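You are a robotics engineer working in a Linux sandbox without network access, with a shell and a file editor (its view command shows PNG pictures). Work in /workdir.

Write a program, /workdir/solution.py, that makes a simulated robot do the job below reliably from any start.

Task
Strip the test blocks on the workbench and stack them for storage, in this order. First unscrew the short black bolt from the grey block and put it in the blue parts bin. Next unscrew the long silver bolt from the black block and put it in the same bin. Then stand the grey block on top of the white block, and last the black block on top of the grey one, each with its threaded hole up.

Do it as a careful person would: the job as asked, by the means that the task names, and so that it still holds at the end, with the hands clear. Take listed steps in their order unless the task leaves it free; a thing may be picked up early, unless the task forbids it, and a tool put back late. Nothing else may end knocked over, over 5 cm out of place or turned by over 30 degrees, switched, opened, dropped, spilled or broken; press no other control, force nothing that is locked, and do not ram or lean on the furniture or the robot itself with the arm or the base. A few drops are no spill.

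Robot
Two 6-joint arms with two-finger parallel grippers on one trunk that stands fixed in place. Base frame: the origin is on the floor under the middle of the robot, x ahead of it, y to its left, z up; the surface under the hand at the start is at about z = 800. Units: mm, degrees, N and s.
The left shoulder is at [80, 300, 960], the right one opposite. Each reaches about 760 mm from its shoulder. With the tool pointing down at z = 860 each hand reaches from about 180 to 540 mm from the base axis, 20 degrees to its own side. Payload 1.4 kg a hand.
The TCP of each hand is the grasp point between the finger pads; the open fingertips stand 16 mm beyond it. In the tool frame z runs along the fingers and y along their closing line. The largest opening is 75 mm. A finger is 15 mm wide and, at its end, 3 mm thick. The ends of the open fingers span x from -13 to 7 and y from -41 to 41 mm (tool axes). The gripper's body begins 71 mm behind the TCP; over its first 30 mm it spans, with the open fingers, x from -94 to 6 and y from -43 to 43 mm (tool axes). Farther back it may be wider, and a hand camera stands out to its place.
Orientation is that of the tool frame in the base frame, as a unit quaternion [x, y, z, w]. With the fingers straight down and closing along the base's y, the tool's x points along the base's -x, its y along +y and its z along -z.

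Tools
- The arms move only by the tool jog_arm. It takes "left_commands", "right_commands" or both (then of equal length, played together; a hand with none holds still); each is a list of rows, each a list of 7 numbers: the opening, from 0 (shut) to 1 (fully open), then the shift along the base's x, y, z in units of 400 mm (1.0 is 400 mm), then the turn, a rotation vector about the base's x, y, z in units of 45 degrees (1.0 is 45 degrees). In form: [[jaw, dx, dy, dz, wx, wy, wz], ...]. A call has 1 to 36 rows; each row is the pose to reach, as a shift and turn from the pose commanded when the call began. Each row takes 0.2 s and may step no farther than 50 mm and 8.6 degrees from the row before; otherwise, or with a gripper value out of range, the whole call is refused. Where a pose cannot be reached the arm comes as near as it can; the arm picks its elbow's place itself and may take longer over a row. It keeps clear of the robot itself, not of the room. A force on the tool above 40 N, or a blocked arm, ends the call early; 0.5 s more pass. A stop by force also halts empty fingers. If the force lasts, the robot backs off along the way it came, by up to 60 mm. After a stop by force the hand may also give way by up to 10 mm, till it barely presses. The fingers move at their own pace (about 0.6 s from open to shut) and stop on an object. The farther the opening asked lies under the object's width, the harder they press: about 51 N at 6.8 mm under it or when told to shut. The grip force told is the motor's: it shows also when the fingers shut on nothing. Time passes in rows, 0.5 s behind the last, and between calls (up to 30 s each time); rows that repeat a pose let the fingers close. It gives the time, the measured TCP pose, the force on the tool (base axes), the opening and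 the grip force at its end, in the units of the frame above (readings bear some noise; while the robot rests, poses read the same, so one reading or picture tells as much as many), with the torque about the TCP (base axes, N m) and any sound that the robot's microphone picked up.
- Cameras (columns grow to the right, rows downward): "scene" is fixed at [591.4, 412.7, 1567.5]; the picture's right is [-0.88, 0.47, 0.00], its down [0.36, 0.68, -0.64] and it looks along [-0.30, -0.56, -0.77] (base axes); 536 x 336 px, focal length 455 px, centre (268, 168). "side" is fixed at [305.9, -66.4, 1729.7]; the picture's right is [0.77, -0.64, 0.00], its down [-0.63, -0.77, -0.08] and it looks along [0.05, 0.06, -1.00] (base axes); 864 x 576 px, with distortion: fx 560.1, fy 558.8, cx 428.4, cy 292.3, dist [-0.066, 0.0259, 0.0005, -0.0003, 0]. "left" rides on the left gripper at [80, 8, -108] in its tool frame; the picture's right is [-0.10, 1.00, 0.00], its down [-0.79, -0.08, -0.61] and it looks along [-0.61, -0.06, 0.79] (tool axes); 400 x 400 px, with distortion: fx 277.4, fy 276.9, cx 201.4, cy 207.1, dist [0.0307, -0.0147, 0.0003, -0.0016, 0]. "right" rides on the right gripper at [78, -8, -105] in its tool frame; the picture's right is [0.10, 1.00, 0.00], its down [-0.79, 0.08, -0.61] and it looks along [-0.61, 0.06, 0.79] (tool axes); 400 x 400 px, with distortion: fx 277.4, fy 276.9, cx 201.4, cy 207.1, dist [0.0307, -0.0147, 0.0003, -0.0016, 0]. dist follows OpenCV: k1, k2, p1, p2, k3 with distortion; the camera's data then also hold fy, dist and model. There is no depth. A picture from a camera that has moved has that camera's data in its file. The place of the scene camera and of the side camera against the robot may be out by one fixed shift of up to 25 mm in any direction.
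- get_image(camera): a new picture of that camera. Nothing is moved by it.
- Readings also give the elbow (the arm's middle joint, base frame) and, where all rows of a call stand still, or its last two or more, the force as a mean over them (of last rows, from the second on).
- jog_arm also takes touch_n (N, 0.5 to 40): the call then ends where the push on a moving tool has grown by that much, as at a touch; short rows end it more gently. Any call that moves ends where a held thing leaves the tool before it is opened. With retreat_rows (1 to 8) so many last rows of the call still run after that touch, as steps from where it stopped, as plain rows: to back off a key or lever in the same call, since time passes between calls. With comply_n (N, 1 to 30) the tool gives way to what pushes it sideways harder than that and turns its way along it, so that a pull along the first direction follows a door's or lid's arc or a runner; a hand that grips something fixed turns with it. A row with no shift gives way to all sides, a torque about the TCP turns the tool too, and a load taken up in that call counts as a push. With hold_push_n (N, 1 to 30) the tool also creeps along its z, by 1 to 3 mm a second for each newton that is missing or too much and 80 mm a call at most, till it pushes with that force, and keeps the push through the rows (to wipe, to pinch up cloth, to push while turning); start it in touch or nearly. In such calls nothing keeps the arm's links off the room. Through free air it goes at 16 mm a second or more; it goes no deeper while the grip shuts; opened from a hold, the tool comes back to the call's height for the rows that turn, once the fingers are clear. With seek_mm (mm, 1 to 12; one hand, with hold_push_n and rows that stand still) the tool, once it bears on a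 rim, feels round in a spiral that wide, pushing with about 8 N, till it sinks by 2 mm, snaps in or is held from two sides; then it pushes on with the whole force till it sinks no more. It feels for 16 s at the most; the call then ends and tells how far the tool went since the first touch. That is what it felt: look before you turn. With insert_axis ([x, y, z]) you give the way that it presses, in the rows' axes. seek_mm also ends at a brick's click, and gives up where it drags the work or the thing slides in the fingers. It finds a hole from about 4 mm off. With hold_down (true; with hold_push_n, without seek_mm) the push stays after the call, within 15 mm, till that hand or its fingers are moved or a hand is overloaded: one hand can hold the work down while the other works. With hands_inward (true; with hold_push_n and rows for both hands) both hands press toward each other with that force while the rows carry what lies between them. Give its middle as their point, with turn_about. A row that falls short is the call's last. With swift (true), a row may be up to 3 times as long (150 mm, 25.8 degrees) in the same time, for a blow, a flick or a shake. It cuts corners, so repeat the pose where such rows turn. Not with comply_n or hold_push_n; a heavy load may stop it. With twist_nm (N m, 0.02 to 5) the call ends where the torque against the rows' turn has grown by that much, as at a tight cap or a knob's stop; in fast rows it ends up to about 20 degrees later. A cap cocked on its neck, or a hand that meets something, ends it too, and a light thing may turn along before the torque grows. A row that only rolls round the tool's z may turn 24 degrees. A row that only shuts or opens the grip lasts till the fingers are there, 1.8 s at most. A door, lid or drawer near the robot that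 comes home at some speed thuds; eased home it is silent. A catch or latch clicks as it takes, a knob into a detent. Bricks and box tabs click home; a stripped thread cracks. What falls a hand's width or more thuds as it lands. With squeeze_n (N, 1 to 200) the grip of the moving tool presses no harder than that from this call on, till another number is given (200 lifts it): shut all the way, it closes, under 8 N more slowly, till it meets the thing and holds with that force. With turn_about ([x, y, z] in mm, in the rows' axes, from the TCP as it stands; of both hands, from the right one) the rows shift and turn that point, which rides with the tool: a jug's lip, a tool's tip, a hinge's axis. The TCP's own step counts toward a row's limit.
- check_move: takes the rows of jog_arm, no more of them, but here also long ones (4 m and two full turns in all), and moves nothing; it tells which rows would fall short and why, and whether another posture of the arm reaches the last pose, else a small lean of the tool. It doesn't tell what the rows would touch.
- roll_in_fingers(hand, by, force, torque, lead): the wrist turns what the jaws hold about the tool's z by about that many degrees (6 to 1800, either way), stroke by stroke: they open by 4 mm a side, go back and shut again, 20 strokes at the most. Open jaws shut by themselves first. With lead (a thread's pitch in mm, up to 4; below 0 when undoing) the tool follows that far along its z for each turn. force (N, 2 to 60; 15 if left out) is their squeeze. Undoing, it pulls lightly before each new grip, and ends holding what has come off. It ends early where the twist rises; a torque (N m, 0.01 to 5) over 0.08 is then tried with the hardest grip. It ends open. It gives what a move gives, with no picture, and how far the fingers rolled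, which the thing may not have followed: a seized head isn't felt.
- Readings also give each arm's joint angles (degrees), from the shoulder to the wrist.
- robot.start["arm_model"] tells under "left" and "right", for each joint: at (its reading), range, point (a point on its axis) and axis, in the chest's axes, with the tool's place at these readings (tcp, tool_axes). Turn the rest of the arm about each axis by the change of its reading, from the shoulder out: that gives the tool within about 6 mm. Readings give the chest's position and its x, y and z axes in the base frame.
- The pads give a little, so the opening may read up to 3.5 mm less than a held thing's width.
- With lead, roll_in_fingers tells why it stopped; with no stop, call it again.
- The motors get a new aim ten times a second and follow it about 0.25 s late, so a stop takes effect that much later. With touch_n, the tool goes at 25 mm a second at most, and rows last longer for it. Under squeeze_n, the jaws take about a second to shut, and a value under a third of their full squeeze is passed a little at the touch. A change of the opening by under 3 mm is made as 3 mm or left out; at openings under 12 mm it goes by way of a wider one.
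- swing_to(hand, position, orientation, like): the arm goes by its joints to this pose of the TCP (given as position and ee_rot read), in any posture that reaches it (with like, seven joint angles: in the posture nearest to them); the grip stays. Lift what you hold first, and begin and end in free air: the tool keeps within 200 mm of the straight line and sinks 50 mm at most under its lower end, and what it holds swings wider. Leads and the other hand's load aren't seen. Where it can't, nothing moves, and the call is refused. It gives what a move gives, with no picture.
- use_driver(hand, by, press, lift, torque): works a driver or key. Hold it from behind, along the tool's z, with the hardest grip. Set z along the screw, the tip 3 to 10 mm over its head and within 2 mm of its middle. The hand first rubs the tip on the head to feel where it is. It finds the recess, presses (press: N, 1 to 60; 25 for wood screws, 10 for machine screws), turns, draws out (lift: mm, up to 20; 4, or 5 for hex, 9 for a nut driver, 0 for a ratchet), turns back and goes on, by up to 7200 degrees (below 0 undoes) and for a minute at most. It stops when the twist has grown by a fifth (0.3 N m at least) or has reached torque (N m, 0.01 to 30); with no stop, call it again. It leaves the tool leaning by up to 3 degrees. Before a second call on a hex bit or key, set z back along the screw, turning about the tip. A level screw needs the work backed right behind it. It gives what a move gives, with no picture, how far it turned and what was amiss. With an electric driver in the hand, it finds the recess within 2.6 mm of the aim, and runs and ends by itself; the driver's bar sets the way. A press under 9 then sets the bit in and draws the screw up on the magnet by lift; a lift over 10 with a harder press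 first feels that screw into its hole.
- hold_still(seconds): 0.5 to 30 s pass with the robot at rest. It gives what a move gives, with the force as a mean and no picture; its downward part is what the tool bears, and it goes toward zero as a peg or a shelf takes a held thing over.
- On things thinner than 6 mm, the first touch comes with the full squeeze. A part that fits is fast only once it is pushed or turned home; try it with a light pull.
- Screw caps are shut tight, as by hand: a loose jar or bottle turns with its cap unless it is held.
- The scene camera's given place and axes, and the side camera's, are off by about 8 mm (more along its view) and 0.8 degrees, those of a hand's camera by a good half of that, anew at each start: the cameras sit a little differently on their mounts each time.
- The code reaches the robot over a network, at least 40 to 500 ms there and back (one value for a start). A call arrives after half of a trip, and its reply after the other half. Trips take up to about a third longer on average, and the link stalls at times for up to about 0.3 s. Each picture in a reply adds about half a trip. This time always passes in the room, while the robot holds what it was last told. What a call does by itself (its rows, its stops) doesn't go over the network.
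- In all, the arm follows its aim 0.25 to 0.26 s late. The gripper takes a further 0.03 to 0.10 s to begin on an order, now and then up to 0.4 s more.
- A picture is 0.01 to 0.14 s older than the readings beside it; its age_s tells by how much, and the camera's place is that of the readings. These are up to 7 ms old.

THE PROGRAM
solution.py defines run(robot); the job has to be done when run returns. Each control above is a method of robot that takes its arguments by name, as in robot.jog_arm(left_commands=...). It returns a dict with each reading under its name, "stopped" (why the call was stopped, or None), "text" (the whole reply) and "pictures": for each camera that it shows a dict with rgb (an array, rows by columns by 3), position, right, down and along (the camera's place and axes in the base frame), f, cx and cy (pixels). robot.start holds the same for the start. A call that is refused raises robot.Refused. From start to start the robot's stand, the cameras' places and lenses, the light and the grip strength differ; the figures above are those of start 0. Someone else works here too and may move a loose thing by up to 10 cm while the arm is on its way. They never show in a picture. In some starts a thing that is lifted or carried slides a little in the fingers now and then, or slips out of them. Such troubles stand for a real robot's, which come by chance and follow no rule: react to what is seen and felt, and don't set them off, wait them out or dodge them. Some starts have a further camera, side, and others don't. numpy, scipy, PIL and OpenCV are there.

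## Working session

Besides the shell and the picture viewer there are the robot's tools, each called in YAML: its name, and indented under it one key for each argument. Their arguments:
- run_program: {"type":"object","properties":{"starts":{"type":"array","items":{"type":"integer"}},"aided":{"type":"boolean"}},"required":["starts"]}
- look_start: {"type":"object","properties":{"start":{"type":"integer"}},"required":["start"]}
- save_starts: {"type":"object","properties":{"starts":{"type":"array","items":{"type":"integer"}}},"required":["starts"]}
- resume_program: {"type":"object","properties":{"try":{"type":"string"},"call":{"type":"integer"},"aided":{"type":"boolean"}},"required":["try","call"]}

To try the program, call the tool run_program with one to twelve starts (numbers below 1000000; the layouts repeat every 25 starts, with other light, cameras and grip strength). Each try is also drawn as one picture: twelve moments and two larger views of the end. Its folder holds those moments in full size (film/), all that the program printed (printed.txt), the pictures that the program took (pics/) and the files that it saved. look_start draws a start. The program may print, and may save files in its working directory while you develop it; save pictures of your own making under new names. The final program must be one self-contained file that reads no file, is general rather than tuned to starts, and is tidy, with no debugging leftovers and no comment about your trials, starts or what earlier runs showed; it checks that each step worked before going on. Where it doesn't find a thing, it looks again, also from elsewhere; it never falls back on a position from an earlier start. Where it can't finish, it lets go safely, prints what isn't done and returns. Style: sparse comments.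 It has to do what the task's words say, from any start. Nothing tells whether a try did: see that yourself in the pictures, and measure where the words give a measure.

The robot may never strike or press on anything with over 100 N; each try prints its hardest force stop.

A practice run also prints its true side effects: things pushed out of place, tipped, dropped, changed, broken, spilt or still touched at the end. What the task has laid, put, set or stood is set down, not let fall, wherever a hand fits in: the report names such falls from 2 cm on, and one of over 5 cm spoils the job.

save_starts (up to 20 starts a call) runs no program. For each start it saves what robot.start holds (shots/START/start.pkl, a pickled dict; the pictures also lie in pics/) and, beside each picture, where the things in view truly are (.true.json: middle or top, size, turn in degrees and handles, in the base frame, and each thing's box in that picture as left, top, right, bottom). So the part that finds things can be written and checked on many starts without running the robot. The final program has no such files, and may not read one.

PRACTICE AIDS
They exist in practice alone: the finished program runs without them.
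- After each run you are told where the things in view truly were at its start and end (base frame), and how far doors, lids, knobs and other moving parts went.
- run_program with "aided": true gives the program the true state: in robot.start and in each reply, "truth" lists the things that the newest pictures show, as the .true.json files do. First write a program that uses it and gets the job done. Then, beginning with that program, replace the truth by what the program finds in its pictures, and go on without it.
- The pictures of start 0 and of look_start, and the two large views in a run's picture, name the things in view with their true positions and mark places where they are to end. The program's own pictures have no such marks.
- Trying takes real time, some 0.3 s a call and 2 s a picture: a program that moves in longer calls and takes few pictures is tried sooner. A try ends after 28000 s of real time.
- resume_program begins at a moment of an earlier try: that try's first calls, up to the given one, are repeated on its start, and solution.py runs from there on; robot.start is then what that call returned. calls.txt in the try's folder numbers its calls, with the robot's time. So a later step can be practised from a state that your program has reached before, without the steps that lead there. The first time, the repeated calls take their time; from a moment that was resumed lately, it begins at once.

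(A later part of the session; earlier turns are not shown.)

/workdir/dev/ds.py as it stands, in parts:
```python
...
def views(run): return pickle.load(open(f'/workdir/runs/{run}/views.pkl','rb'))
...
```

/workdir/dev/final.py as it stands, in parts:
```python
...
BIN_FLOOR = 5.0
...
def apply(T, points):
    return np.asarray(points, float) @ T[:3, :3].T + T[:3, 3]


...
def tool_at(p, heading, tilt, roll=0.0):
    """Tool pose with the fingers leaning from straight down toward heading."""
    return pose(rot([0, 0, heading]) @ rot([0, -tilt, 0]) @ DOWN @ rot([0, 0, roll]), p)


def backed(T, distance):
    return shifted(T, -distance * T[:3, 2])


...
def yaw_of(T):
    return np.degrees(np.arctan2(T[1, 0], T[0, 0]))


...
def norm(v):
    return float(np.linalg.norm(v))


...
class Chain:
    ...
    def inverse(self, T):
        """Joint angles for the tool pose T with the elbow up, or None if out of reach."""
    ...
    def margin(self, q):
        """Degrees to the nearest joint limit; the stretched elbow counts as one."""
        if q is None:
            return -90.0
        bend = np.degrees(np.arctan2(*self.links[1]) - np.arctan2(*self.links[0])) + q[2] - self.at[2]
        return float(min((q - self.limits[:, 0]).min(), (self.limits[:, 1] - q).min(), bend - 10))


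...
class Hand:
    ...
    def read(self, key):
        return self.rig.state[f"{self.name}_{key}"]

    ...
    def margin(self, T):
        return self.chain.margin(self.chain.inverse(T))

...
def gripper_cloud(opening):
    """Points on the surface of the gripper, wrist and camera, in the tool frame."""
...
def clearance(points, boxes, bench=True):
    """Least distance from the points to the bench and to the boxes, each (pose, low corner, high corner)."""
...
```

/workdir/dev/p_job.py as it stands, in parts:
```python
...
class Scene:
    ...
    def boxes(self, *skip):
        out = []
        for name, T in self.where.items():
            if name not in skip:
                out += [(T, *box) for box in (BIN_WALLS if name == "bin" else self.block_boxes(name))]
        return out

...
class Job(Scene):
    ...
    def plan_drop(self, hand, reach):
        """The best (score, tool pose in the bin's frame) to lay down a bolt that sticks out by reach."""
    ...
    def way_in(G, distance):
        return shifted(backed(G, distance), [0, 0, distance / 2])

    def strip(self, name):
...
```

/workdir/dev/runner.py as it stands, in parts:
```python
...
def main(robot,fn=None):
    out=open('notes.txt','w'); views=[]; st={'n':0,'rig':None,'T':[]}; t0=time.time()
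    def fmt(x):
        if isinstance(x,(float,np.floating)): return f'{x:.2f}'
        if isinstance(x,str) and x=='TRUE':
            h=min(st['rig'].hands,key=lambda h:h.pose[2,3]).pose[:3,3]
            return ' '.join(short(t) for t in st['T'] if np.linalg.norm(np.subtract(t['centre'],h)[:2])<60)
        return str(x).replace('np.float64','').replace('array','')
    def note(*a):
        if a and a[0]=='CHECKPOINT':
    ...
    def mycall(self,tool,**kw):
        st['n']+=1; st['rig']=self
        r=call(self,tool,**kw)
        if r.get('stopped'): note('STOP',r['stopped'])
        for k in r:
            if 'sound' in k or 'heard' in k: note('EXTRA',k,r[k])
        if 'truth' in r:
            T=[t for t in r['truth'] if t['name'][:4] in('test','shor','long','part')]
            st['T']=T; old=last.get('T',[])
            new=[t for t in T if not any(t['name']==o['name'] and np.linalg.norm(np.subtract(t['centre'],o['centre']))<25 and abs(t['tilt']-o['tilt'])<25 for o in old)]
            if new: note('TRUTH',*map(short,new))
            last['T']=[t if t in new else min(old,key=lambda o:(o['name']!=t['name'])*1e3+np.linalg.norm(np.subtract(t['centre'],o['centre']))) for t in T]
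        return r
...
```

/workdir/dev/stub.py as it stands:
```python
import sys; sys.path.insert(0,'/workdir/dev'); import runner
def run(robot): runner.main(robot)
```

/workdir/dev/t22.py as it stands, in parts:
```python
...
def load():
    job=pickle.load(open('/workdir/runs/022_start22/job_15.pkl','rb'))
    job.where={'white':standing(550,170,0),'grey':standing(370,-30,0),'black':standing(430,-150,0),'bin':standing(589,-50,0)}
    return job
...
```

```bash
cd /workdir/runs/035_start720021 && sed -n 235,305p calls.txt | tr '\n' ';'; echo; ls pics/*.png | sed 's/pics.//' | tr '\n' ' ' | tail -c 900; echo; cat pics/316_right.json | head -c 600; python - <<'E'
import glob,cv2,numpy as np,json
ps=[p for p in sorted(glob.glob('pics/*.png')) if 290<=int(p.split('/')[1][:3])<=346]
ims=[]
for p in ps:
    im=cv2.resize(cv2.imread(p),(300,300),interpolation=cv2.INTER_AREA); j=json.load(open(p[:-3]+'json'))
    cv2.putText(im,p[5:-4]+' '+str(np.round(j['position']).astype(int).tolist()),(3,14),0,0.45,(0,255,255),1); ims.append(im)
while len(ims)%5: ims.append(np.zeros_like(ims[0]))
cv2.imwrite('/workdir/m.png',np.vstack([np.hstack(ims[i:i+5]) for i in range(0,len(ims),5)]))
E
```

```text
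235 493.2 s jog_arm;236 493.3 s get_image;237 494.3 s jog_arm;238 496.9 s jog_arm;239 502.1 s jog_arm;240 507.4 s jog_arm;241 507.5 s get_image;242 508.4 s jog_arm;243 511.0 s jog_arm;244 516.2 s jog_arm;245 521.6 s jog_arm;246 521.6 s get_image;247 522.5 s jog_arm;248 525.1 s jog_arm;249 530.3 s jog_arm;250 535.6 s jog_arm;251 535.7 s get_image;252 536.6 s jog_arm;253 539.2 s jog_arm;254 544.4 s jog_arm;255 549.7 s jog_arm;256 549.8 s get_image;257 550.7 s jog_arm;258 553.3 s jog_arm;259 558.5 s jog_arm;260 564.0 s jog_arm;261 564.3 s get_image;262 565.2 s jog_arm;263 567.8 s jog_arm;264 572.9 s jog_arm;265 578.3 s jog_arm;266 578.4 s get_image;267 579.3 s jog_arm;268 581.8 s jog_arm;269 587.1 s jog_arm;270 592.5 s jog_arm;271 592.5 s get_image;272 593.5 s jog_arm;273 596.0 s jog_arm;274 601.2 s jog_arm;275 601.3 s get_image;276 602.6 s jog_arm;277 603.4 s jog_arm;278 604.2 s jog_arm;279 604.2 s get_image;280 605.9 s jog_arm;281 606.6 s jog_arm;282 606.7 s get_image;283 608.0 s jog_arm;284 613.3 s jog_arm;285 613.3 s get_image;286 614.5 s jog_arm;287 616.1 s jog_arm;288 616.1 s get_image;289 618.5 s jog_arm;290 618.5 s get_image;291 620.5 s jog_arm;292 621.3 s jog_arm;293 621.4 s get_image;294 622.8 s jog_arm;295 623.6 s jog_arm;296 624.3 s jog_arm;297 625.4 s jog_arm;298 626.2 s jog_arm;299 627.0 s jog_arm;300 627.9 s jog_arm;301 629.1 s jog_arm;302 630.4 s jog_arm;303 632.8 s jog_arm;304 632.9 s get_image;305 637.6 s jog_arm;
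1_right.png 118_right.png 124_right.png 130_right.png 137_right.png 143_right.png 149_right.png 156_right.png 161_right.png 167_right.png 173_right.png 178_right.png 182_right.png 186_right.png 189_right.png 192_right.png 212_right.png 214_right.png 216_right.png 221_right.png 226_right.png 233_right.png 239_right.png 244_right.png 250_right.png 255_right.png 262_right.png 268_right.png 273_right.png 279_right.png 284_right.png 290_right.png 295_right.png 301_right.png 306_right.png 311_right.png 316_right.png 320_right.png 323_right.png 326_right.png 329_right.png 331_right.png 334_right.png 346_right.png 349_left.png 351_left.png 353_left.png 358_left.png 364_left.png 370_left.png 373_left.png 376_left.png 378_left.png 383_left.png 395_left.png 397_left.png 399_left.png 401_left.png 404_left.png 411_left.png 418_left.png 420_left.png 423_left.png 425_left.png 430_left.png 442_left.png 
{"position": [471.5, -243.3, 1020.8], "right": [-0.892, -0.4286, 0.1436], "down": [-0.2585, 0.7441, 0.6161], "along": [-0.3709, 0.5124, -0.7746], "f": 277.4, "cx": 201.4, "cy": 207.1, "fy": 276.9, "dist": [0.0307, -0.0147, 0.0003, -0.0016, 0], "model": "radial", "age_s": 0.043}
```

View /workdir/m.png

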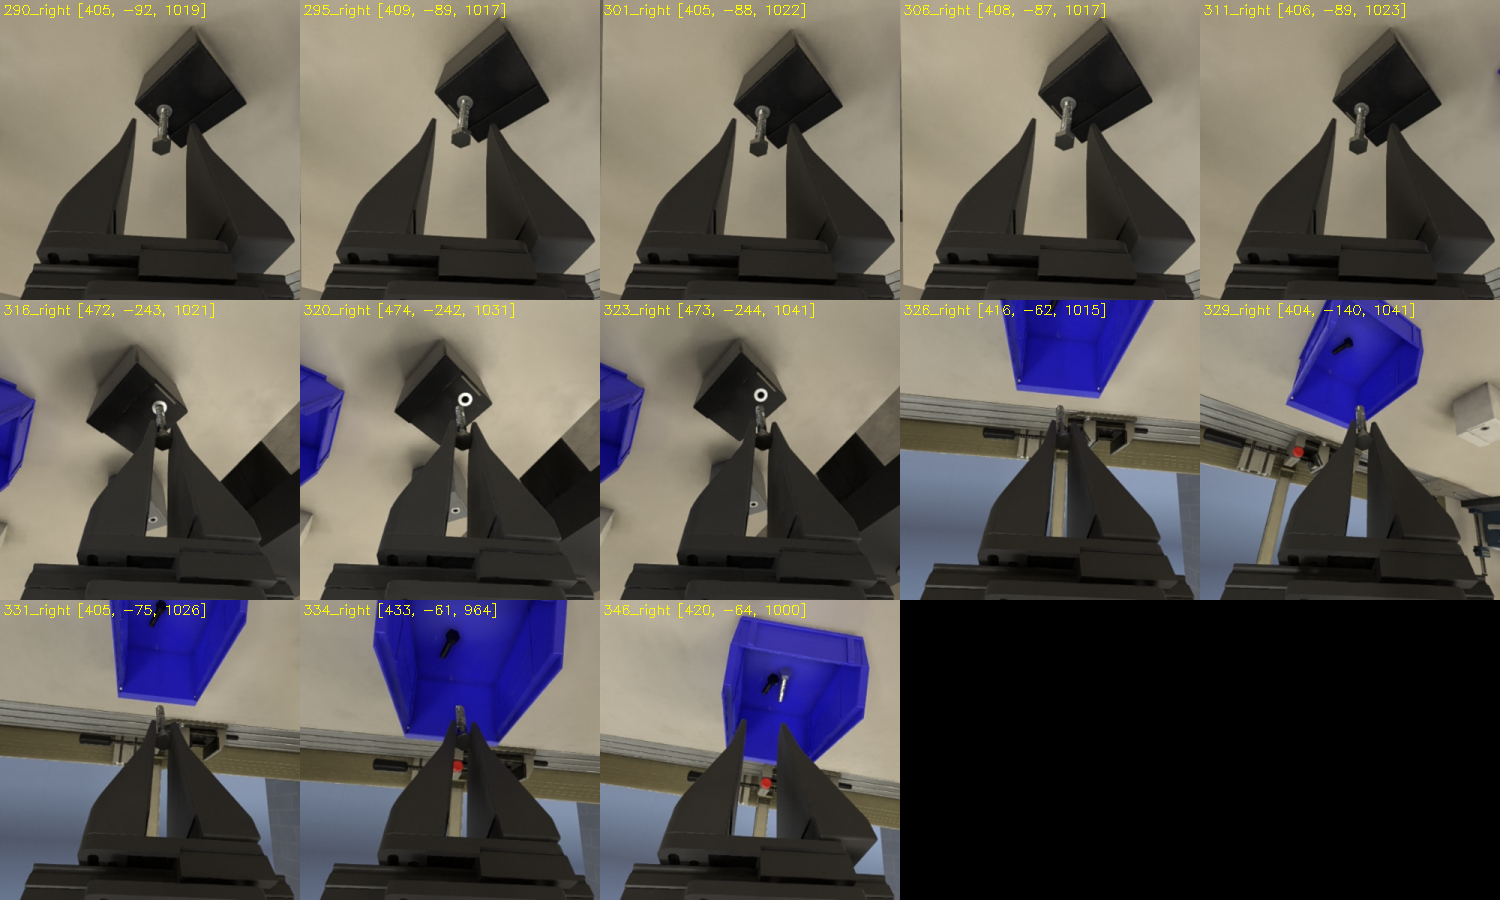

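```bash
cd /workdir && cp solution.py dev/final_v2.py && cat > solution.py <<'E'
import numpy as np
from scipy.spatial.transform import Rotation
def run(robot):
    s=robot.start
    print({k:s[k] for k in s if k.startswith('right') or k in('clock','stopped')})
    R=Rotation.from_quat(s['right_ee_rot']).as_matrix(); print('z',R[:,2].round(2))
    r=robot.get_image(camera='right')
    for t in r['truth']:
        if t['name'][:4] in('long','part','shor'): print(t['name'],t['centre'],t.get('yaw'),t.get('tilt'))
    robot.get_image(camera='scene')
E
```

```text
(no output)
```

resume_program:
  try: "035_start720021"
  call: 301
  aided: true

```text
start 720021: the program ran to its end; ended at 629 s after 2 calls; force stops 0; side effects: bolt is still touched; picture: runs/036_start720021/film.png
truly, at the start (base frame, mm): test block middle [430.0, 50.0, 834.0], turned -90.0 degrees; short bolt middle [422.0, 32.0, 870.0], turned -90.0 degrees; parts bin middle [589.0, -50.0, 838.0], turned -90.0 degrees; test block middle [430.0, -150.0, 834.0], turned -90.0 degrees; long bolt middle [422.0, -168.0, 880.0], turned -90.0 degrees; test block middle [550.0, 170.0, 834.0], turned -90.0 degrees
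truly, at the end (base frame, mm): test block middle [374.0, -29.0, 834.0], turned -129.0 degrees; short bolt middle [592.0, -64.0, 808.0], turned 70.0 degrees; parts bin middle [589.0, -50.0, 838.0], turned -90.0 degrees; test block middle [433.0, -153.0, 834.0], turned -107.0 degrees; long bolt middle [600.0, -47.0, 858.0], turned 145.0 degrees; test block middle [550.0, 170.0, 834.0], turned -90.0 degrees; vise release button middle [865.0, -23.0, 848.0], slid to -0.0 (shut 0.0, open 6.0); vise handle middle [914.0, -136.0, 847.0], turned to 0.0 degrees (shut 0.0, open 360.0)
truly, parts that move: vise handle turns from 0 (shut) to 360 (open) degrees: 0 at the start, 0 to 0 on the way, 0 at the end; vise release button slides from 0 (shut) to 6 (open) mm: -0 at the start, -0 to -0 on the way, -0 at the end
{'stopped': None, 'clock': 629.1, 'right_position': [579.0, -60.8, 845.1], 'right_ee_rot': [0.014, 0.977, -0.011, 0.21], 'right_force': [4.5, 2.4, -3.1], 'right_wrist_torque': [-0.03, 0.12, 0.04], 'right_opening': 9.8, 'right_grip_force': 55.0, 'right_joint angles': [26.3, 74.7, 0.0, 16.7, 67.3, 102.0, 25.7], 'right_elbow': [306.0, -177.9, 1030.1], "right joints allow a turn about the tool's z of": [90.0, 0.0]}
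z [ 0.41 -0.03 -0.91]
short bolt [592.0, -64.0, 808.0] 70.0 85
parts bin [589.0, -50.0, 838.0] -90.0 0
long bolt [599.0, -48.0, 849.0] 145.0 33
```

```bash
cd /workdir && cp dev/stub.py solution.py && grep -n "note(" dev/p_job.py dev/p_hand.py | cut -c1-200 | head -60; cat dev/build.py; ls runs/036_start720021 runs/036_start720021/pics
```

```text
dev/p_job.py:91:        note("go", hand.name, T[:3, 3], "spare", best[0], len(best[1]))
dev/p_job.py:134:            note("mount", hand.name, hand.mount[:3, 3] - hand.nominal[:3, 3])
dev/p_job.py:197:        note("elect", *[f"{w:.2f}{T[:3, 3].round().astype(int)}y{yaw_of(T):.0f}" for w, T in votes])
dev/p_job.py:216:                note("spot", name, reach, seen.T[:3, 3], yaw_of(seen.T), np.degrees(seen.T[:2, 2]), "s", seen.score, seen.shown, seen.tone, seen.hole) if seen.looks(name) else 0
dev/p_job.py:265:        note("track", name, seen.T[:3, 3] - T[:3, 3], wrap(yaw_of(seen.T) - yaw_of(T)), np.degrees(seen.T[:2, 2]), "s", seen.score, seen.shown)
dev/p_job.py:323:        note("pick", name, width, hand.opening, "TRUE")
dev/p_job.py:346:        note("held", middle(now) - middle(held), rotvec(now[:3, :3] @ held[:3, :3].T), "s", seen.score, seen.shown, "TRUE")
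dev/p_job.py:361:        note("shift", name, hand.name, plan[0], target[:3, 3], yaw_of(target), angle((T @ grip)[:3, 2], -UP), width)
dev/p_job.py:454:        note("stack plan", plan[0], hand.name, angle(grip[:3, 2], -UP), width, yaw_of(target))
dev/p_job.py:472:        note("stacked", "TRUE")
dev/p_job.py:526:        note("drops", [(h.name, round(d)) for d, h in drops])
dev/p_job.py:562:        note("follow", name, (seen.T @ MOUTH - T @ MOUTH)[:3, 3], wrap(yaw_of(seen.T) - yaw_of(T)), np.degrees(seen.T[:2, 2]), "s", seen.score, seen.shown)
dev/p_job.py:604:            note("stroke", (inv(view.tool) @ G)[:3, 3], bias, hand.opening, self.heads[name], yaw_of(T), "TRUE")
dev/p_job.py:637:            note("pull", lift, rise, parted, seen.score, np.degrees(seen.T[:2, 2]), hand.opening, hand.read("force"), "TRUE")
dev/p_job.py:651:        note("bin", seen.T[:3, 3], yaw_of(seen.T), np.degrees(seen.T[:2, 2]), seen.score, seen.shown) if seen else 0
dev/p_job.py:669:        note("drop", local[:3, 3], angle(local[:3, 2], -UP), lift)
dev/p_job.py:681:        note("release", "TRUE")
dev/p_job.py:721:        note("search", point, *[f"{s.score:.2f}{s.T[:3, 3].round()}" for s in found])
dev/p_job.py:752:            note("pinch", *[f"{s.score:.2f}{s.T[:3, 3].round()}y{yaw_of(s.T):.0f}" for s in seen], "TRUE")
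dev/p_job.py:760:        note("pinched", hand.opening, "TRUE")
dev/p_job.py:827:                note("CHECKPOINT", self)
dev/p_job.py:830:                note("TROUBLE", why, "TRUE", *([] if isinstance(why, Trouble) else [__import__("traceback").format_exc()]))
import re
HEAD='''"""Unscrew the bolts from the test blocks, put them in the bin and stack the blocks.

Poses are 4 x 4 matrices in mm; a block's frame lies in the middle of its underside.
The readings of the soft arms are off, so each fine move follows a picture from the same hand's camera.
"""
import functools
import itertools

import cv2
import numpy as np
from scipy import ndimage
from scipy.optimize import least_squares
from scipy.spatial import ConvexHull
from scipy.spatial.transform import Rotation
'''
out=[]
for f in ('p_geom','p_hand','p_see','p_job'):
    s=open(f'/workdir/dev/{f}.py').read()
    s=s.replace('def note(*a):\n    NOTE[0](*a)\n\n\nNOTE = [lambda *a: None]\n\n\n','')
    s=s.replace('def run(robot, job=None):\n    job = job or Job(robot)','def run(robot):\n    job = Job(robot)')
    lines=[l for l in s.split('\n') if not re.match(r'(from \S+ import|import )',l) and not l.lstrip().startswith('note(')]
    out.append('\n'.join(lines).strip('\n'))
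open('/workdir/dev/final.py','w').write(HEAD+'\n'+'\n\n\n'.join(out)+'\n')
runs/036_start720021:
calls.txt
film
film.png
pics
printed.txt
solution.py

runs/036_start720021/pics:
346_right.json
346_right.png
347_scene.json
347_scene.png
```

View /workdir/runs/036_start720021/film.png

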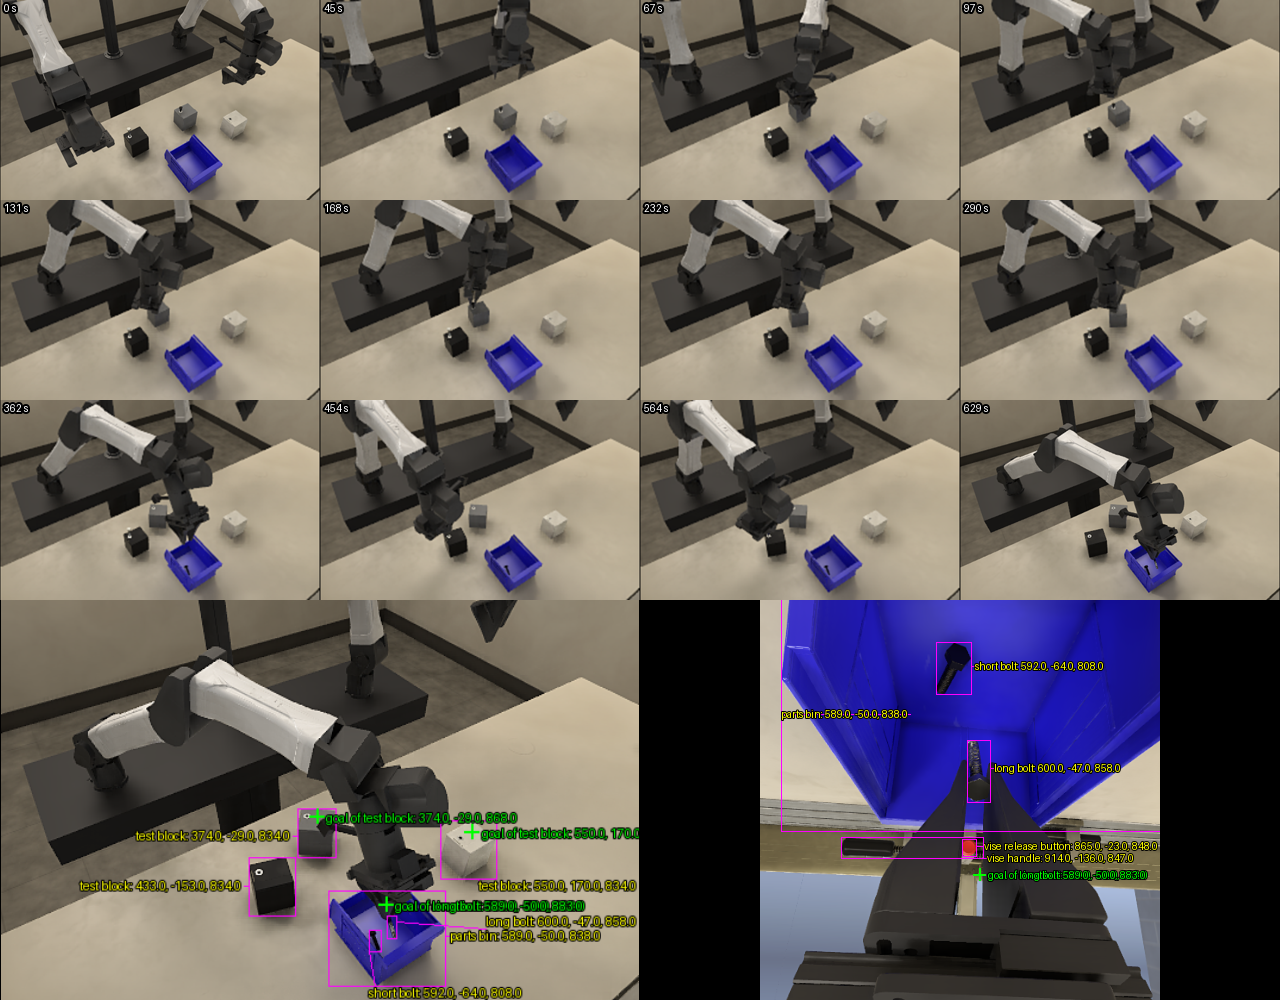

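```bash
cd /workdir && python - <<'E'
s=open('dev/runner.py').read()
if 'trace.txt' not in s:
    s=s.replace("out=open('notes.txt','w');","out=open('notes.txt','w'); tr=open('trace.txt','w');")
    s=s.replace("        if r.get('stopped')","""        for h in ('left','right'):
            if h+'_commands' in kw:
                rows=kw[h+'_commands']; print(st['n'],r['clock'],h,len(rows),np.round(np.array(rows[-1][1:4])*400,1),'->',r[h+'_position'],r[h+'_force'],r[h+'_opening'],r[h+'_joint angles'],file=tr,flush=True)
        if r.get('stopped')""")
    open('dev/runner.py','w').write(s)
E
cp dev/stub.py solution.py
```

```text
(no output)
```

run_program:
  starts: [720021]
  aided: true

```text
start 720021: the program ran to its end; ended at 744 s after 411 calls; force stops 0; side effects: long bolt was let fall 3 cm into its place; picture: runs/037_start720021/film.png
truly, at the start (base frame, mm): test block middle [430.0, 50.0, 834.0], turned -90.0 degrees; short bolt middle [422.0, 32.0, 870.0], turned -90.0 degrees; parts bin middle [589.0, -50.0, 838.0], turned -90.0 degrees; test block middle [430.0, -150.0, 834.0], turned -90.0 degrees; long bolt middle [422.0, -168.0, 880.0], turned -90.0 degrees; test block middle [550.0, 170.0, 834.0], turned -90.0 degrees
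truly, at the end (base frame, mm): test block middle [554.0, 171.0, 901.0], turned -90.0 degrees; short bolt middle [568.0, -49.0, 808.0], turned 173.0 degrees; parts bin middle [590.0, -50.0, 838.0], turned -90.0 degrees; test block middle [552.0, 172.0, 968.0], turned -88.0 degrees; long bolt middle [580.0, -66.0, 807.0], turned 103.0 degrees; test block middle [550.0, 170.0, 834.0], turned -90.0 degrees; dowel pin middle [572.0, -629.0, 831.0], turned -90.0 degrees
truly, parts that move: vise release button slides from 0 (shut) to 6 (open) mm: -0 at the start, -0 to -0 on the way, -0 at the end; vise handle turns from 0 (shut) to 360 (open) degrees: 0 at the start, 0 to 0 on the way, 0 at the end; vise jaw slides from 0 (shut) to 97 (open) mm: 61.6 at the start, 61.6 to 61.6 on the way, 61.6 at the end
Trouble while putting the bolt of the black block in the bin: the bin is not where it was
Trouble while putting the bolt of the black block in the bin: the bin is not where it was
Trouble while putting the bolt of the black block in the bin: the right hand is held up
Done.
```

```bash
cd /workdir/runs/037_start720021 && grep -n -E "drop|bin |TROUBLE|release|mount|CHECK" notes.txt | cut -c1-220 | head -70; awk '$1>=280 && $1<=320' trace.txt | cut -c1-220
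```

```text
3:[4 4s v0] mount left [ 0.5  1.2 -0.7]
5:[6 6s v1] mount right [-11.7  -5.7   6.1]
15:[15 17s v3] CHECKPOINT
16:[15 17s v3] drops [('left', 14), ('right', 15)]
31:[49 67s v9] CHECKPOINT
32:[49 67s v9] drops [('left', 7), ('right', 15)]
76:[150 316s v31] CHECKPOINT
77:[150 316s v31] drop [-15.   0.  33.] 30.00 0
80:[152 323s v32] bin [578.9 -62.6 792.6] -2.04 [3.9 0.4] 0.92 0.82
82:[156 326s v33] bin [582.5 -60.  795. ] -2.23 [ 5.4 -0.1] 0.76 0.84
85:[166 336s v33] release short[574,-53,817]y147t28 parts[590,-50,838]y-90t0
87:[169 340s v34] bin [579.9 -57.9 794.3] -1.55 [ 3.6 -0.6] 0.89 0.85
89:[169 340s v34] CHECKPOINT
90:[169 340s v34] drops [('left', 13), ('right', 21)]
131:[274 588s v56] CHECKPOINT
132:[274 588s v56] drop [-4.5  0.  61.4] 30.00 12
135:[276 593s v57] bin [577.1 -58.4 793.9] -2.08 [ 3.3 -0.1] 0.93 0.54
136:[276 593s v57] TROUBLE the bin is not where it was short[568,-50,808]y175t84 parts[590,-50,838]y-90t0 long[551,-55,957]y145t35
140:[279 596s v58] bin [590.7 -54.3 812. ] -2.03 [ 0.2 -2.2] 0.68 0.92
142:[279 596s v58] CHECKPOINT
143:[279 596s v58] drop [-24.5   0.   61.4] 30.00 12
146:[281 599s v59] bin [576.3 -59.2 792.6] -1.93 [ 3.4 -0.1] 0.96 0.48
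147:[281 599s v59] TROUBLE the bin is not where it was short[568,-50,808]y175t84 parts[590,-50,838]y-90t0 long[545,-48,968]y144t37
151:[284 602s v60] bin [571.9 -62.2 796.1] -0.03 [ 4.2 -1.8] 0.67 0.92
153:[284 602s v60] CHECKPOINT
154:[284 602s v60] drop [-4.5  0.  61.4] 30.00 12
156:[286 604s v61] bin [575.8 -59.2 793.3] -2.09 [ 3.3 -0.1] 0.90 0.61
158:[290 608s v62] bin [581.7 -60.  794.9] -1.90 [ 4.4 -0. ] 0.82 0.69
161:[295 613s v62] TROUBLE the right hand is held up short[568,-50,808]y175t84 parts[590,-50,838]y-90t0 long[606,-44,867]y146t32
165:[298 616s v63] bin [574.4 -62.  793.6] -2.08 [ 2.2 -0.8] 0.67 0.92
167:[298 616s v63] CHECKPOINT
168:[298 616s v63] drop [-4.5  0.  61.4] 30.00 12
171:[300 619s v64] bin [576.4 -58.6 794. ] -2.00 [ 3.3 -0.2] 0.90 0.58
173:[304 623s v65] bin [581.7 -59.2 794.8] -1.82 [ 4.4 -0.1] 0.83 0.70
177:[311 630s v65] release short[568,-50,808]y175t84 parts[590,-50,838]y-90t0 long[576,-59,826]y148t28
179:[314 634s v66] bin [600.2 -47.2 820.1] -1.65 [ 0.8 -1.3] 0.91 0.83
181:[314 634s v66] CHECKPOINT
210:[361 686s v77] CHECKPOINT
280 599.0 right 5 [ 21.8  33.3 -11.8] -> [530.5, -56.1, 979.9] [2.4, 1.3, 1.9] 10.0 [30.4, 42.6, 0.0, 49.1, 58.7, 106.6, 27.5]
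282 600.1 right 2 [ 0.  0. 30.] -> [531.1, -55.4, 1011.4] [-5.0, -4.6, -1.8] 10.0 [30.6, 46.3, 0.0, 35.2, 68.5, 107.0, 27.8]
283 601.8 right 5 [-15.2 -29.5 -27.5] -> [514.7, -82.7, 973.2] [12.3, 5.7, 4.1] 10.0 [25.8, 43.8, 0.0, 46.1, 66.4, 90.8, 0.5]
285 604.5 right 4 [15.4 20.3 -9.4] -> [528.8, -65.2, 974.9] [-3.2, -2.8, -0.4] 10.0 [29.1, 43.8, 0.0, 47.1, 61.6, 104.1, 25.2]
287 606.5 right 6 [ 28.1   6.8 -64.2] -> [555.4, -55.5, 908.2] [-11.9, -7.1, -3.2] 10.0 [28.6, 52.5, 0.0, 46.7, 54.5, 104.6, 26.8]
288 607.4 right 1 [ 1.5 -2.9  2.5] -> [558.3, -56.9, 909.8] [2.1, 3.1, -0.4] 10.0 [28.5, 52.7, 0.0, 46.1, 54.5, 105.0, 27.0]
289 608.2 right 1 [-1.4 -1.5  0.9] -> [558.4, -58.3, 909.9] [1.3, 1.3, 0.8] 10.0 [28.3, 52.6, 0.0, 46.4, 54.4, 105.0, 27.0]
291 609.9 right 4 [ 18.3  -1.3 -36.5] -> [576.0, -59.8, 876.1] [-13.4, -7.2, -2.7] 10.0 [27.0, 60.2, 0.0, 39.3, 54.9, 103.7, 26.2]
292 610.7 right 1 [ 0.7  0.2 -2.7] -> [578.1, -59.7, 874.2] [2.0, 1.7, 1.4] 10.0 [26.9, 61.6, 0.0, 37.0, 56.0, 103.5, 25.8]
293 611.8 right 2 [  3.8  -0.1 -11.7] -> [576.2, -62.3, 847.4] [5.6, 3.1, -2.4] 10.0 [26.3, 73.3, 0.0, 18.9, 67.1, 102.0, 25.8]
294 612.7 right 1 [ 5.7  2.5 15.1] -> [586.9, -57.4, 878.8] [-3.5, -1.5, 2.0] 10.0 [26.2, 71.8, 0.0, 15.6, 67.3, 101.7, 25.8]
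295 613.4 right 1 [ -5.   -2.4 -16.3] -> [589.4, -56.2, 885.4] [-2.6, -0.9, 2.5] 10.0 [26.2, 71.2, 0.0, 15.6, 66.8, 101.7, 25.8]
296 614.2 right 2 [ 0.  0. 30.] -> [590.0, -56.4, 899.0] [-3.2, 0.8, 2.2] 10.0 [26.1, 70.1, 0.0, 15.0, 67.4, 101.5, 25.8]
297 616.3 right 7 [-83.4 -33.8  85.3] -> [502.1, -93.2, 958.0] [9.3, 4.5, 2.1] 10.0 [25.5, 40.2, 0.0, 55.4, 62.6, 91.3, -0.1]
299 619.2 right 5 [30.  32.7  5.8] -> [531.7, -62.8, 973.7] [7.9, 2.9, 2.8] 10.0 [29.3, 45.5, 0.0, 44.5, 63.0, 105.0, 27.3]
301 621.2 right 6 [ 25.8   4.8 -62.3] -> [556.8, -55.1, 917.0] [-0.1, 1.0, 1.0] 10.0 [28.7, 52.0, 0.0, 45.8, 55.1, 105.1, 27.2]
302 621.9 right 1 [ 0.7 -2.9 -5.6] -> [558.5, -58.6, 908.7] [5.6, 5.4, 2.9] 10.0 [28.2, 53.0, 0.0, 45.7, 54.9, 104.6, 27.0]
303 622.7 right 1 [-1.   0.6  2.7] -> [558.1, -58.6, 908.4] [-0.3, 0.8, 0.4] 10.0 [28.3, 53.0, 0.0, 45.8, 55.0, 104.7, 26.8]
305 624.2 right 4 [ 18.7  -0.4 -35.2] -> [573.0, -59.7, 874.4] [-12.4, -5.9, -2.2] 10.0 [27.2, 60.2, 0.0, 39.5, 55.3, 103.6, 25.7]
306 625.0 right 1 [ 3.8  0.7 -1.2] -> [577.5, -58.8, 873.3] [-6.9, -3.0, -1.2] 10.0 [27.0, 61.7, 0.0, 37.1, 55.9, 103.5, 25.7]
307 626.0 right 2 [  4.4  -0.4 -10.9] -> [579.6, -59.9, 851.1] [5.8, 3.5, -3.3] 10.0 [26.3, 72.9, 0.0, 19.0, 66.2, 101.7, 25.7]
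308 627.1 right 1 [ 2.3  0.7 11.3] -> [588.6, -55.9, 875.5] [-0.9, 0.1, -0.8] 10.0 [26.2, 71.7, 0.0, 16.7, 66.0, 101.5, 25.7]
309 628.0 right 1 [ -6.7  -3.3 -13.1] -> [572.0, -63.7, 844.4] [4.3, 2.4, -3.2] 10.0 [26.3, 73.8, 0.0, 18.2, 68.4, 101.6, 25.6]
310 629.0 right 2 [ 0.  0. -4.] -> [577.9, -61.2, 852.8] [3.1, 2.1, -0.1] 10.0 [26.3, 72.1, 0.0, 20.2, 66.1, 101.6, 25.6]
311 630.3 right 4 [-2.8 -1.2 -4. ] -> [580.3, -59.5, 856.5] [-9.8, -5.0, -1.4] 10.0 [26.3, 67.8, 0.0, 28.4, 60.6, 101.6, 25.6]
312 631.5 right 2 [0. 0. 0.] -> [576.0, -61.9, 845.2] [5.9, 3.1, 0.1] 22.0 [26.3, 71.9, 0.0, 22.2, 65.1, 101.6, 25.6]
313 634.3 right 11 [-26.4   3.8 116.4] -> [549.5, -62.1, 950.0] [-1.6, -1.4, -3.0] 22.0 [29.1, 46.7, 0.0, 48.7, 55.5, 107.2, 26.4]
315 638.9 right 17 [-244.5 -352.6  129.9] -> [308.5, -413.2, 1095.9] [-0.7, 1.3, -2.5] 22.0 [-25.0, -14.5, 0.0, 93.1, 69.2, 89.3, 0.5]
316 641.7 left 11 [ 199.8 -217.1 -102. ] -> [506.0, 196.6, 989.9] [-10.1, 2.6, -5.3] 74.8 [13.0, 34.4, 0.0, 57.3, 68.0, 90.0, 0.2]
318 645.3 left 9 [-158.9 -213.7    0.5] -> [348.8, -18.7, 982.2] [-1.0, 1.7, -2.1] 74.8 [47.8, 33.5, 0.0, 59.7, 72.6, 89.9, -0.2]
320 648.0 left 2 [-14.9  14.9 -32.6] -> [334.4, -4.3, 951.7] [6.0, -4.9, 1.3] 74.8 [48.5, 15.3, 0.0, 95.0, 42.9, 92.8, 5.8]
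```

```bash
cd /workdir/dev && cat > t_el.py <<'E'
import pickle,numpy as np,sys
sys.path.insert(0,'.')
from p_job import *
np.set_printoptions(suppress=True,precision=1,linewidth=200)
job=pickle.load(open('/workdir/runs/037_start720021/job_274.pkl','rb'))
h=job.hands[1]; c=h.chain
print(c.limits, c.at)
print('bend offset',np.degrees(np.arctan2(*c.links[1]) - np.arctan2(*c.links[0]))-c.at[2], [norm(l) for l in c.links])
print(job.where['bin'][:3,3],yaw_of(job.where['bin']))
B=job.where['bin']; boxes=job.boxes(); cloud=gripper_cloud(25)
for reach in (30,49):
  for hand in job.hands:
    print(reach,hand.name,job.plan_drop(hand,reach)[0] if job.plan_drop(hand,reach) else None)
    out=[]
    for x,heading,tilt,lift in itertools.product((20,0,-20,-35),range(-60,61,15),range(10,61,5),(0,12,24)):
        local=backed(tool_at([x,0,BIN_FLOOR+2+lift],heading,tilt),reach)
        way=[job.way_in(B@local,d) for d in (0,20,40,70)]
        q=hand.chain.inverse(way[0])
        if q is None or hand.margin(way[0])<3: continue
        room=min(clearance(apply(T,cloud),boxes) for T in way)
        if room>2: out.append((round(q[2]),x,heading,tilt,lift,round(room),round(hand.margin(way[0])),round(hand.margin(way[-1]))))
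    for lift in (0,12,24): print('  ',sorted([o for o in out if o[4]==lift],reverse=True)[:5])
E
python t_el.py; awk '{print}' /workdir/runs/037_start720021/trace.txt | python -c "
import sys,re
for l in sys.stdin:
    j=eval(l[l.rindex('['):])
    if j[3]<34: print(l[:170].strip())
" | head -60
```

```text
[[-148.  173.]
 [ -88.  118.]
 [   2.  175.]
 [ -88.   88.]
 [   2.  178.]
 [-118.  118.]] [-0.3 26.8 93.2 60.6 90.4 -0.3]
bend offset -13.746678727677548 [263.9932098787693, 252.28285434860345, 73.99049557075166]
[582.5 -60.  800. ] -2.232869129091081
30 left -0.06519077708627563
   []
   [(29, -20, 0, 35, 12, 2, 6, 6)]
   [(52, 20, 0, 50, 24, 4, 28, 38), (52, -35, -15, 35, 24, 5, 28, 30), (43, -20, -15, 35, 24, 3, 19, 23), (40, -35, 0, 35, 24, 6, 16, 12), (37, 20, 0, 45, 24, 5, 13, 23)]
30 right 14.700000000000003
   [(68, 0, 0, 35, 0, 3, 44, 45), (66, -20, 0, 30, 0, 5, 42, 38), (61, -35, 0, 25, 0, 3, 37, 28), (59, 20, 0, 35, 0, 2, 35, 38), (57, 0, 0, 30, 0, 5, 33, 31)]
   [(74, -20, 0, 35, 12, 2, 50, 45), (70, -35, 0, 30, 12, 5, 46, 37), (68, 20, 0, 40, 12, 5, 45, 48), (66, 0, 0, 35, 12, 6, 43, 43), (64, -20, 0, 30, 12, 6, 40, 35)]
   [(84, 20, 0, 50, 24, 4, 60, 61), (83, -35, 15, 35, 24, 5, 59, 51), (78, -20, 15, 35, 24, 3, 54, 50), (78, -35, 0, 35, 24, 6, 54, 44), (76, 20, 0, 45, 24, 5, 53, 57)]
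49 left 12.668812466310861
   []
   [(57, -35, -15, 35, 12, 4, 34, 34), (50, -20, -15, 35, 12, 2, 26, 28), (46, 20, 0, 45, 12, 2, 22, 29), (46, -35, 0, 35, 12, 4, 22, 18), (41, 0, 0, 40, 12, 4, 18, 20)]
   [(68, -35, -15, 40, 24, 7, 44, 47), (62, -20, -15, 40, 24, 4, 39, 42), (60, -35, -30, 35, 24, 5, 36, 37), (57, -35, 0, 40, 24, 7, 34, 32), (55, -35, -15, 35, 24, 10, 32, 31)]
49 right 21.3
   [(73, 20, 0, 40, 0, 5, 49, 52), (70, 0, 0, 35, 0, 6, 47, 44), (67, -20, 0, 30, 0, 8, 44, 35), (62, 20, 0, 35, 0, 6, 38, 38), (62, -35, 0, 25, 0, 3, 39, 26)]
   [(86, -35, 15, 35, 12, 4, 62, 51), (81, 20, 0, 45, 12, 2, 57, 60), (81, -20, 15, 35, 12, 2, 58, 50), (81, -35, 0, 35, 12, 4, 57, 44), (78, 0, 0, 40, 12, 4, 55, 52)]
   [(98, -20, 15, 45, 24, 2, 74, 69), (94, -35, 15, 40, 24, 7, 70, 59), (89, -20, 15, 40, 24, 4, 66, 58), (88, -35, 0, 40, 24, 7, 64, 51), (86, -35, 30, 35, 24, 5, 63, 51)]
277 594.7 right 2 [ 0.  0. 30.] -> [538.8, -62.6, 992.8] [3.0, 1.4, -0.5] 10.0 [29.3, 53.9, 0.0, 24.3, 75.0, 106.3, 27.7]
293 611.8 right 2 [  3.8  -0.1 -11.7] -> [576.2, -62.3, 847.4] [5.6, 3.1, -2.4] 10.0 [26.3, 73.3, 0.0, 18.9, 67.1, 102.0, 25.8]
294 612.7 right 1 [ 5.7  2.5 15.1] -> [586.9, -57.4, 878.8] [-3.5, -1.5, 2.0] 10.0 [26.2, 71.8, 0.0, 15.6, 67.3, 101.7, 25.8]
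295 613.4 right 1 [ -5.   -2.4 -16.3] -> [589.4, -56.2, 885.4] [-2.6, -0.9, 2.5] 10.0 [26.2, 71.2, 0.0, 15.6, 66.8, 101.7, 25.8]
296 614.2 right 2 [ 0.  0. 30.] -> [590.0, -56.4, 899.0] [-3.2, 0.8, 2.2] 10.0 [26.1, 70.1, 0.0, 15.0, 67.4, 101.5, 25.8]
307 626.0 right 2 [  4.4  -0.4 -10.9] -> [579.6, -59.9, 851.1] [5.8, 3.5, -3.3] 10.0 [26.3, 72.9, 0.0, 19.0, 66.2, 101.7, 25.7]
308 627.1 right 1 [ 2.3  0.7 11.3] -> [588.6, -55.9, 875.5] [-0.9, 0.1, -0.8] 10.0 [26.2, 71.7, 0.0, 16.7, 66.0, 101.5, 25.7]
309 628.0 right 1 [ -6.7  -3.3 -13.1] -> [572.0, -63.7, 844.4] [4.3, 2.4, -3.2] 10.0 [26.3, 73.8, 0.0, 18.2, 68.4, 101.6, 25.6]
310 629.0 right 2 [ 0.  0. -4.] -> [577.9, -61.2, 852.8] [3.1, 2.1, -0.1] 10.0 [26.3, 72.1, 0.0, 20.2, 66.1, 101.6, 25.6]
311 630.3 right 4 [-2.8 -1.2 -4. ] -> [580.3, -59.5, 856.5] [-9.8, -5.0, -1.4] 10.0 [26.3, 67.8, 0.0, 28.4, 60.6, 101.6, 25.6]
312 631.5 right 2 [0. 0. 0.] -> [576.0, -61.9, 845.2] [5.9, 3.1, 0.1] 22.0 [26.3, 71.9, 0.0, 22.2, 65.1, 101.6, 25.6]
```

```bash
cd /workdir/dev && cat > t_el2.py <<'E'
import pickle,numpy as np,sys,glob,re
sys.path.insert(0,'.')
from p_job import *
rows=[]
for r in sorted(glob.glob('/workdir/runs/0[23]*')):
    js=glob.glob(r+'/job_*.pkl')
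    if not js or not glob.glob(r+'/views.pkl'): continue
    try: job=pickle.load(open(js[0],'rb')); V=pickle.load(open(r+'/views.pkl','rb'))
    except Exception as e: print(r,e); continue
    notes=open(r+'/notes.txt').read().split('\n')
    out=[]
    for i,v in enumerate(V):
        h=job.hands[v['hand']=='right']; q=h.chain.inverse(v['tool'])
        e=13 if q is None else q[2]
        if e<38:
            k=[n.split('] ',1)[1].split()[0] for n in notes if f' v{i}]' in n][:1]
            out.append(f"{k[0] if k else ''}:{e:.0f}")
    print(r[14:],np.round(job.rig.state['chest position']),*out)
E
python t_el2.py | cut -c1-260 | tail -70
```

```text
020_start5 [  0.  -0. 960.]
021_start10 [ -0.  -0. 960.] bin:31 bin:27 held:38 spot:36
021_start12 [  0.   0. 960.] bin:29 bin:33 bin:19 spot:37 spot:29 spot:36
021_start13 [  0.   0. 960.] track:29 track:38 held:20
021_start14 [  0.   0. 960.] spot:37 spot:37
021_start15 [  0.   0. 960.] spot:35
021_start7 [ -0.  -0. 960.] spot:21
021_start8 [  0.   0. 960.] spot:30
021_start9 [  0.  -0. 960.]
022_start16 [  0.   0. 960.] bin:20 bin:19 spot:36 spot:35 track:35 track:38 held:13
022_start19 [  0.  -0. 960.] bin:35
022_start20 [  0.  -0. 960.] bin:37 bin:13 bin:32 bin:34 bin:13
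022_start21 [  0.  -0. 960.] bin:32 bin:19 bin:38 bin:36 bin:21
022_start22 [ -0.  -0. 960.] bin:33 held:29 spot:38
022_start23 [ -0.  -0. 960.] bin:31 bin:23 bin:29 bin:33 bin:13 spot:34
022_start24 [ -0.   0. 960.] bin:34 spot:37
022_start25 [ -0.  -0. 960.] bin:36
022_start26 [ -0.  -0. 960.] bin:19 bin:33 spot:33 spot:28
022_start27 [  0.  -0. 960.] bin:37 spot:28
022_start28 [  0.  -0. 960.] bin:27 held:35
022_start29 [ -0.  -0. 960.] bin:30 bin:32 bin:13 spot:38 spot:33 spot:30
023_start22 [ -0.  -0. 960.] bin:38 bin:35 spot:37 track:31 held:13
024_start30 [  0.  -0. 960.] spot:34 held:35
024_start31 [ -0.  -0. 960.] bin:34
024_start32 [  0.  -0. 960.] spot:30 spot:33
024_start33 [  0.   0. 960.] spot:37 spot:32
024_start34 [ -0.   0. 960.]
024_start35 [ -0.  -0. 960.] bin:30 bin:13
024_start36 [ -0.   0. 960.] bin:25 bin:13
024_start37 [ -0.  -0. 960.] bin:28 bin:35 bin:13 spot:37 spot:30 spot:34
024_start38 [ -0.  -0. 960.] held:34
024_start39 [ -0.   0. 960.]
030_start107012 [  0.   0. 960.]
030_start151001 [  0.   0. 960.] spot:34 held:30
030_start213008 [ -0.   0. 960.]
032_start107012 [  0.   0. 960.]
033_start400 [  0.  -0. 960.]
033_start401 [ -0.   0. 960.] spot:37
033_start402 [  0.   0. 960.]
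033_start404 [  0.   0. 960.] spot:37
033_start405 [  0.   0. 960.] spot:37
033_start406 [  0.  -0. 960.]
033_start407 [ -0.  -0. 960.]
033_start408 [ -0.  -0. 960.]
033_start410 [ -0.   0. 960.] held:34
033_start412 [  0.   0. 960.]
037_start720021 [ -0.   0. 960.]
```

```bash
cd /workdir/runs/033_start400 && grep -n -B14 -A26 "426,141" notes.txt | cut -c1-200 | head -90; cd /workdir; grep -l "TRUTH" runs/0[23]*/notes.txt | wc -l
```

```text
250-[472 947s v101] elect 0.37[510 121 800]y-0
251-[472 947s v101] elect 0.48[469  38 800]y179 0.43[459  28 800]y178 0.01[583  97 867]y180 0.45[465  36 800]y179 0.01[440 134 867]y-89 0.01[437  76 867]y178 0.19[472  33 800]y180
252-[472 947s v101] elect 0.46[ 392 -197  800]y-3 0.01[735  66 800]y-12 0.23[603  69 934]y-114 0.29[ 378 -209  800]y-5 0.28[ 394 -204  800]y-4 0.29[ 398 -201  800]y-5
253-[472 947s v101] elect 0.28[550 -93 800]y-0 0.41[ 538 -109  800]y-1 0.28[541 -86 800]y2 0.20[ 542 -102  800]y-0 0.20[567 -94 800]y-2
254-[472 947s v101] CHECKPOINT
255-[472 947s v101] go left [473.8 135.6 990.4] spare 72.85 2
256-[474 980s v102] spot white 35 [508.7 121.4 797.6] -0.56 [-1.9 -2. ] s 0.84 1.00 1.21 0.28
257-[474 980s v102] spot grey 35 [462.7  35.9 794.9] 178.35 [-1.  -1.8] s 0.86 1.00 0.69 0.21
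258-[474 980s v102] go left [429.7  56.2 990.4] spare 72.16 2
259-[476 984s v103] spot grey 35 [466.   34.  800.8] 178.73 [-1.7 -1.8] s 0.81 1.00 0.72 0.25
260-[476 984s v103] spot white 35 [511.6 118.9 803.7] -0.99 [-2.6 -1.3] s 0.89 1.00 1.16 0.23
261-[476 984s v103] stack plan 49.40 left 25.00 55.70 -90.96
262-[476 984s v103] go left [462.7  83.4 951.9] spare 33.69 2
263-[478 988s v104] track grey [-2.1 -1.7 -2.1] -0.28 [-1.9 -1.3] s 0.86 1.00
264:[479 990s v104] TRUTH test[426,141,834]y-91t0
265-[482 992s v105] track grey [-3.2 -4.6 -0. ] -0.24 [-1.4 -1.2] s 0.92 1.00
266-[490 998s v106] track grey [-0.8 -2.   1.7] -0.06 [-1.5 -0.3] s 0.90 1.00
267-[495 1004s v106] pick grey 55.70 55.70 test[455,35,834]y89t0
268-[498 1007s v106] TRUTH test[456,35,862]y89t1
269-[499 1007s v107] held [-0.3 -2.2 -1. ] [0.2 0.7 0.5] s 0.85 0.65 test[456,35,862]y89t1
270-[499 1007s v107] go left [452.5  27.1 874. ] spare 0.06 4
271-[501 1012s v108] TROUBLE X test[451,29,873]y179t4
272-[507 1019s v108] TRUTH test[452,29,836]y179t3
273-[512 1025s v108] go left [ 300.  160. 1070.] spare 18.37 2
274-[514 1027s v109] go left [ 305.  415. 1080.] spare 225.80 2
275-[515 1030s v109] go right [ 300. -160. 1070.] spare 154.71 2
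276-[517 1032s v110] go right [ 305. -415. 1080.] spare 155.98 2
277-[518 1035s v110] go left [ 446.7  143.7 1021.4] spare 107.04 2
278-[520 1038s v111] go left [ 305.  415. 1080.] spare 109.42 2
279-[523 1041s v111] elect 0.26[430 148 800]y-0 0.25[431 144 800]y-0
280-[523 1041s v111] elect 0.49[469  30 800]y-90 0.01[443  44 867]y-93 0.01[415  87 867]y179 0.50[457  20 800]y-91 0.01[600 113 867]y177 0.45[464  28 800]y-91 0.01[436  91 867]y-91 0.19[468  24 800]y-
281-[523 1041s v111] elect 0.49[ 392 -197  800]y-3 0.01[728  49 800]y159 0.28[ 378 -209  800]y-5 0.28[ 394 -204  800]y-4 0.30[ 398 -200  800]y-5
282-[523 1041s v111] elect 0.32[549 -93 800]y2 0.41[ 537 -109  800]y-0 0.23[544 -96 800]y-161 0.20[ 541 -102  800]y-0 0.20[567 -94 800]y-2
283-[523 1041s v111] CHECKPOINT
284-[523 1041s v111] go left [394.6 160.8 990.4] spare 72.92 2
285-[525 1074s v112] spot white 35 [425.2 146.4 798.2] -1.10 [-2.1 -2. ] s 0.83 1.00 1.21 0.27
286-[525 1074s v112] go left [431.5  47.3 990.4] spare 73.83 2
287-[527 1077s v113] spot grey 35 [464.1  25.3 799.3] -90.77 [-0.6 -1.8] s 0.84 1.00 0.71 0.23
288-[527 1077s v113] stack plan 46.40 left 50.00 55.70 -91.06
289-[527 1077s v113] go left [364.8  22.9 914.1] spare 25.45 2
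290-[529 1080s v114] track grey [-3.3 -4.5 13.4] 1.29 [-4.3 -0.2] s 0.82 1.00
50
```

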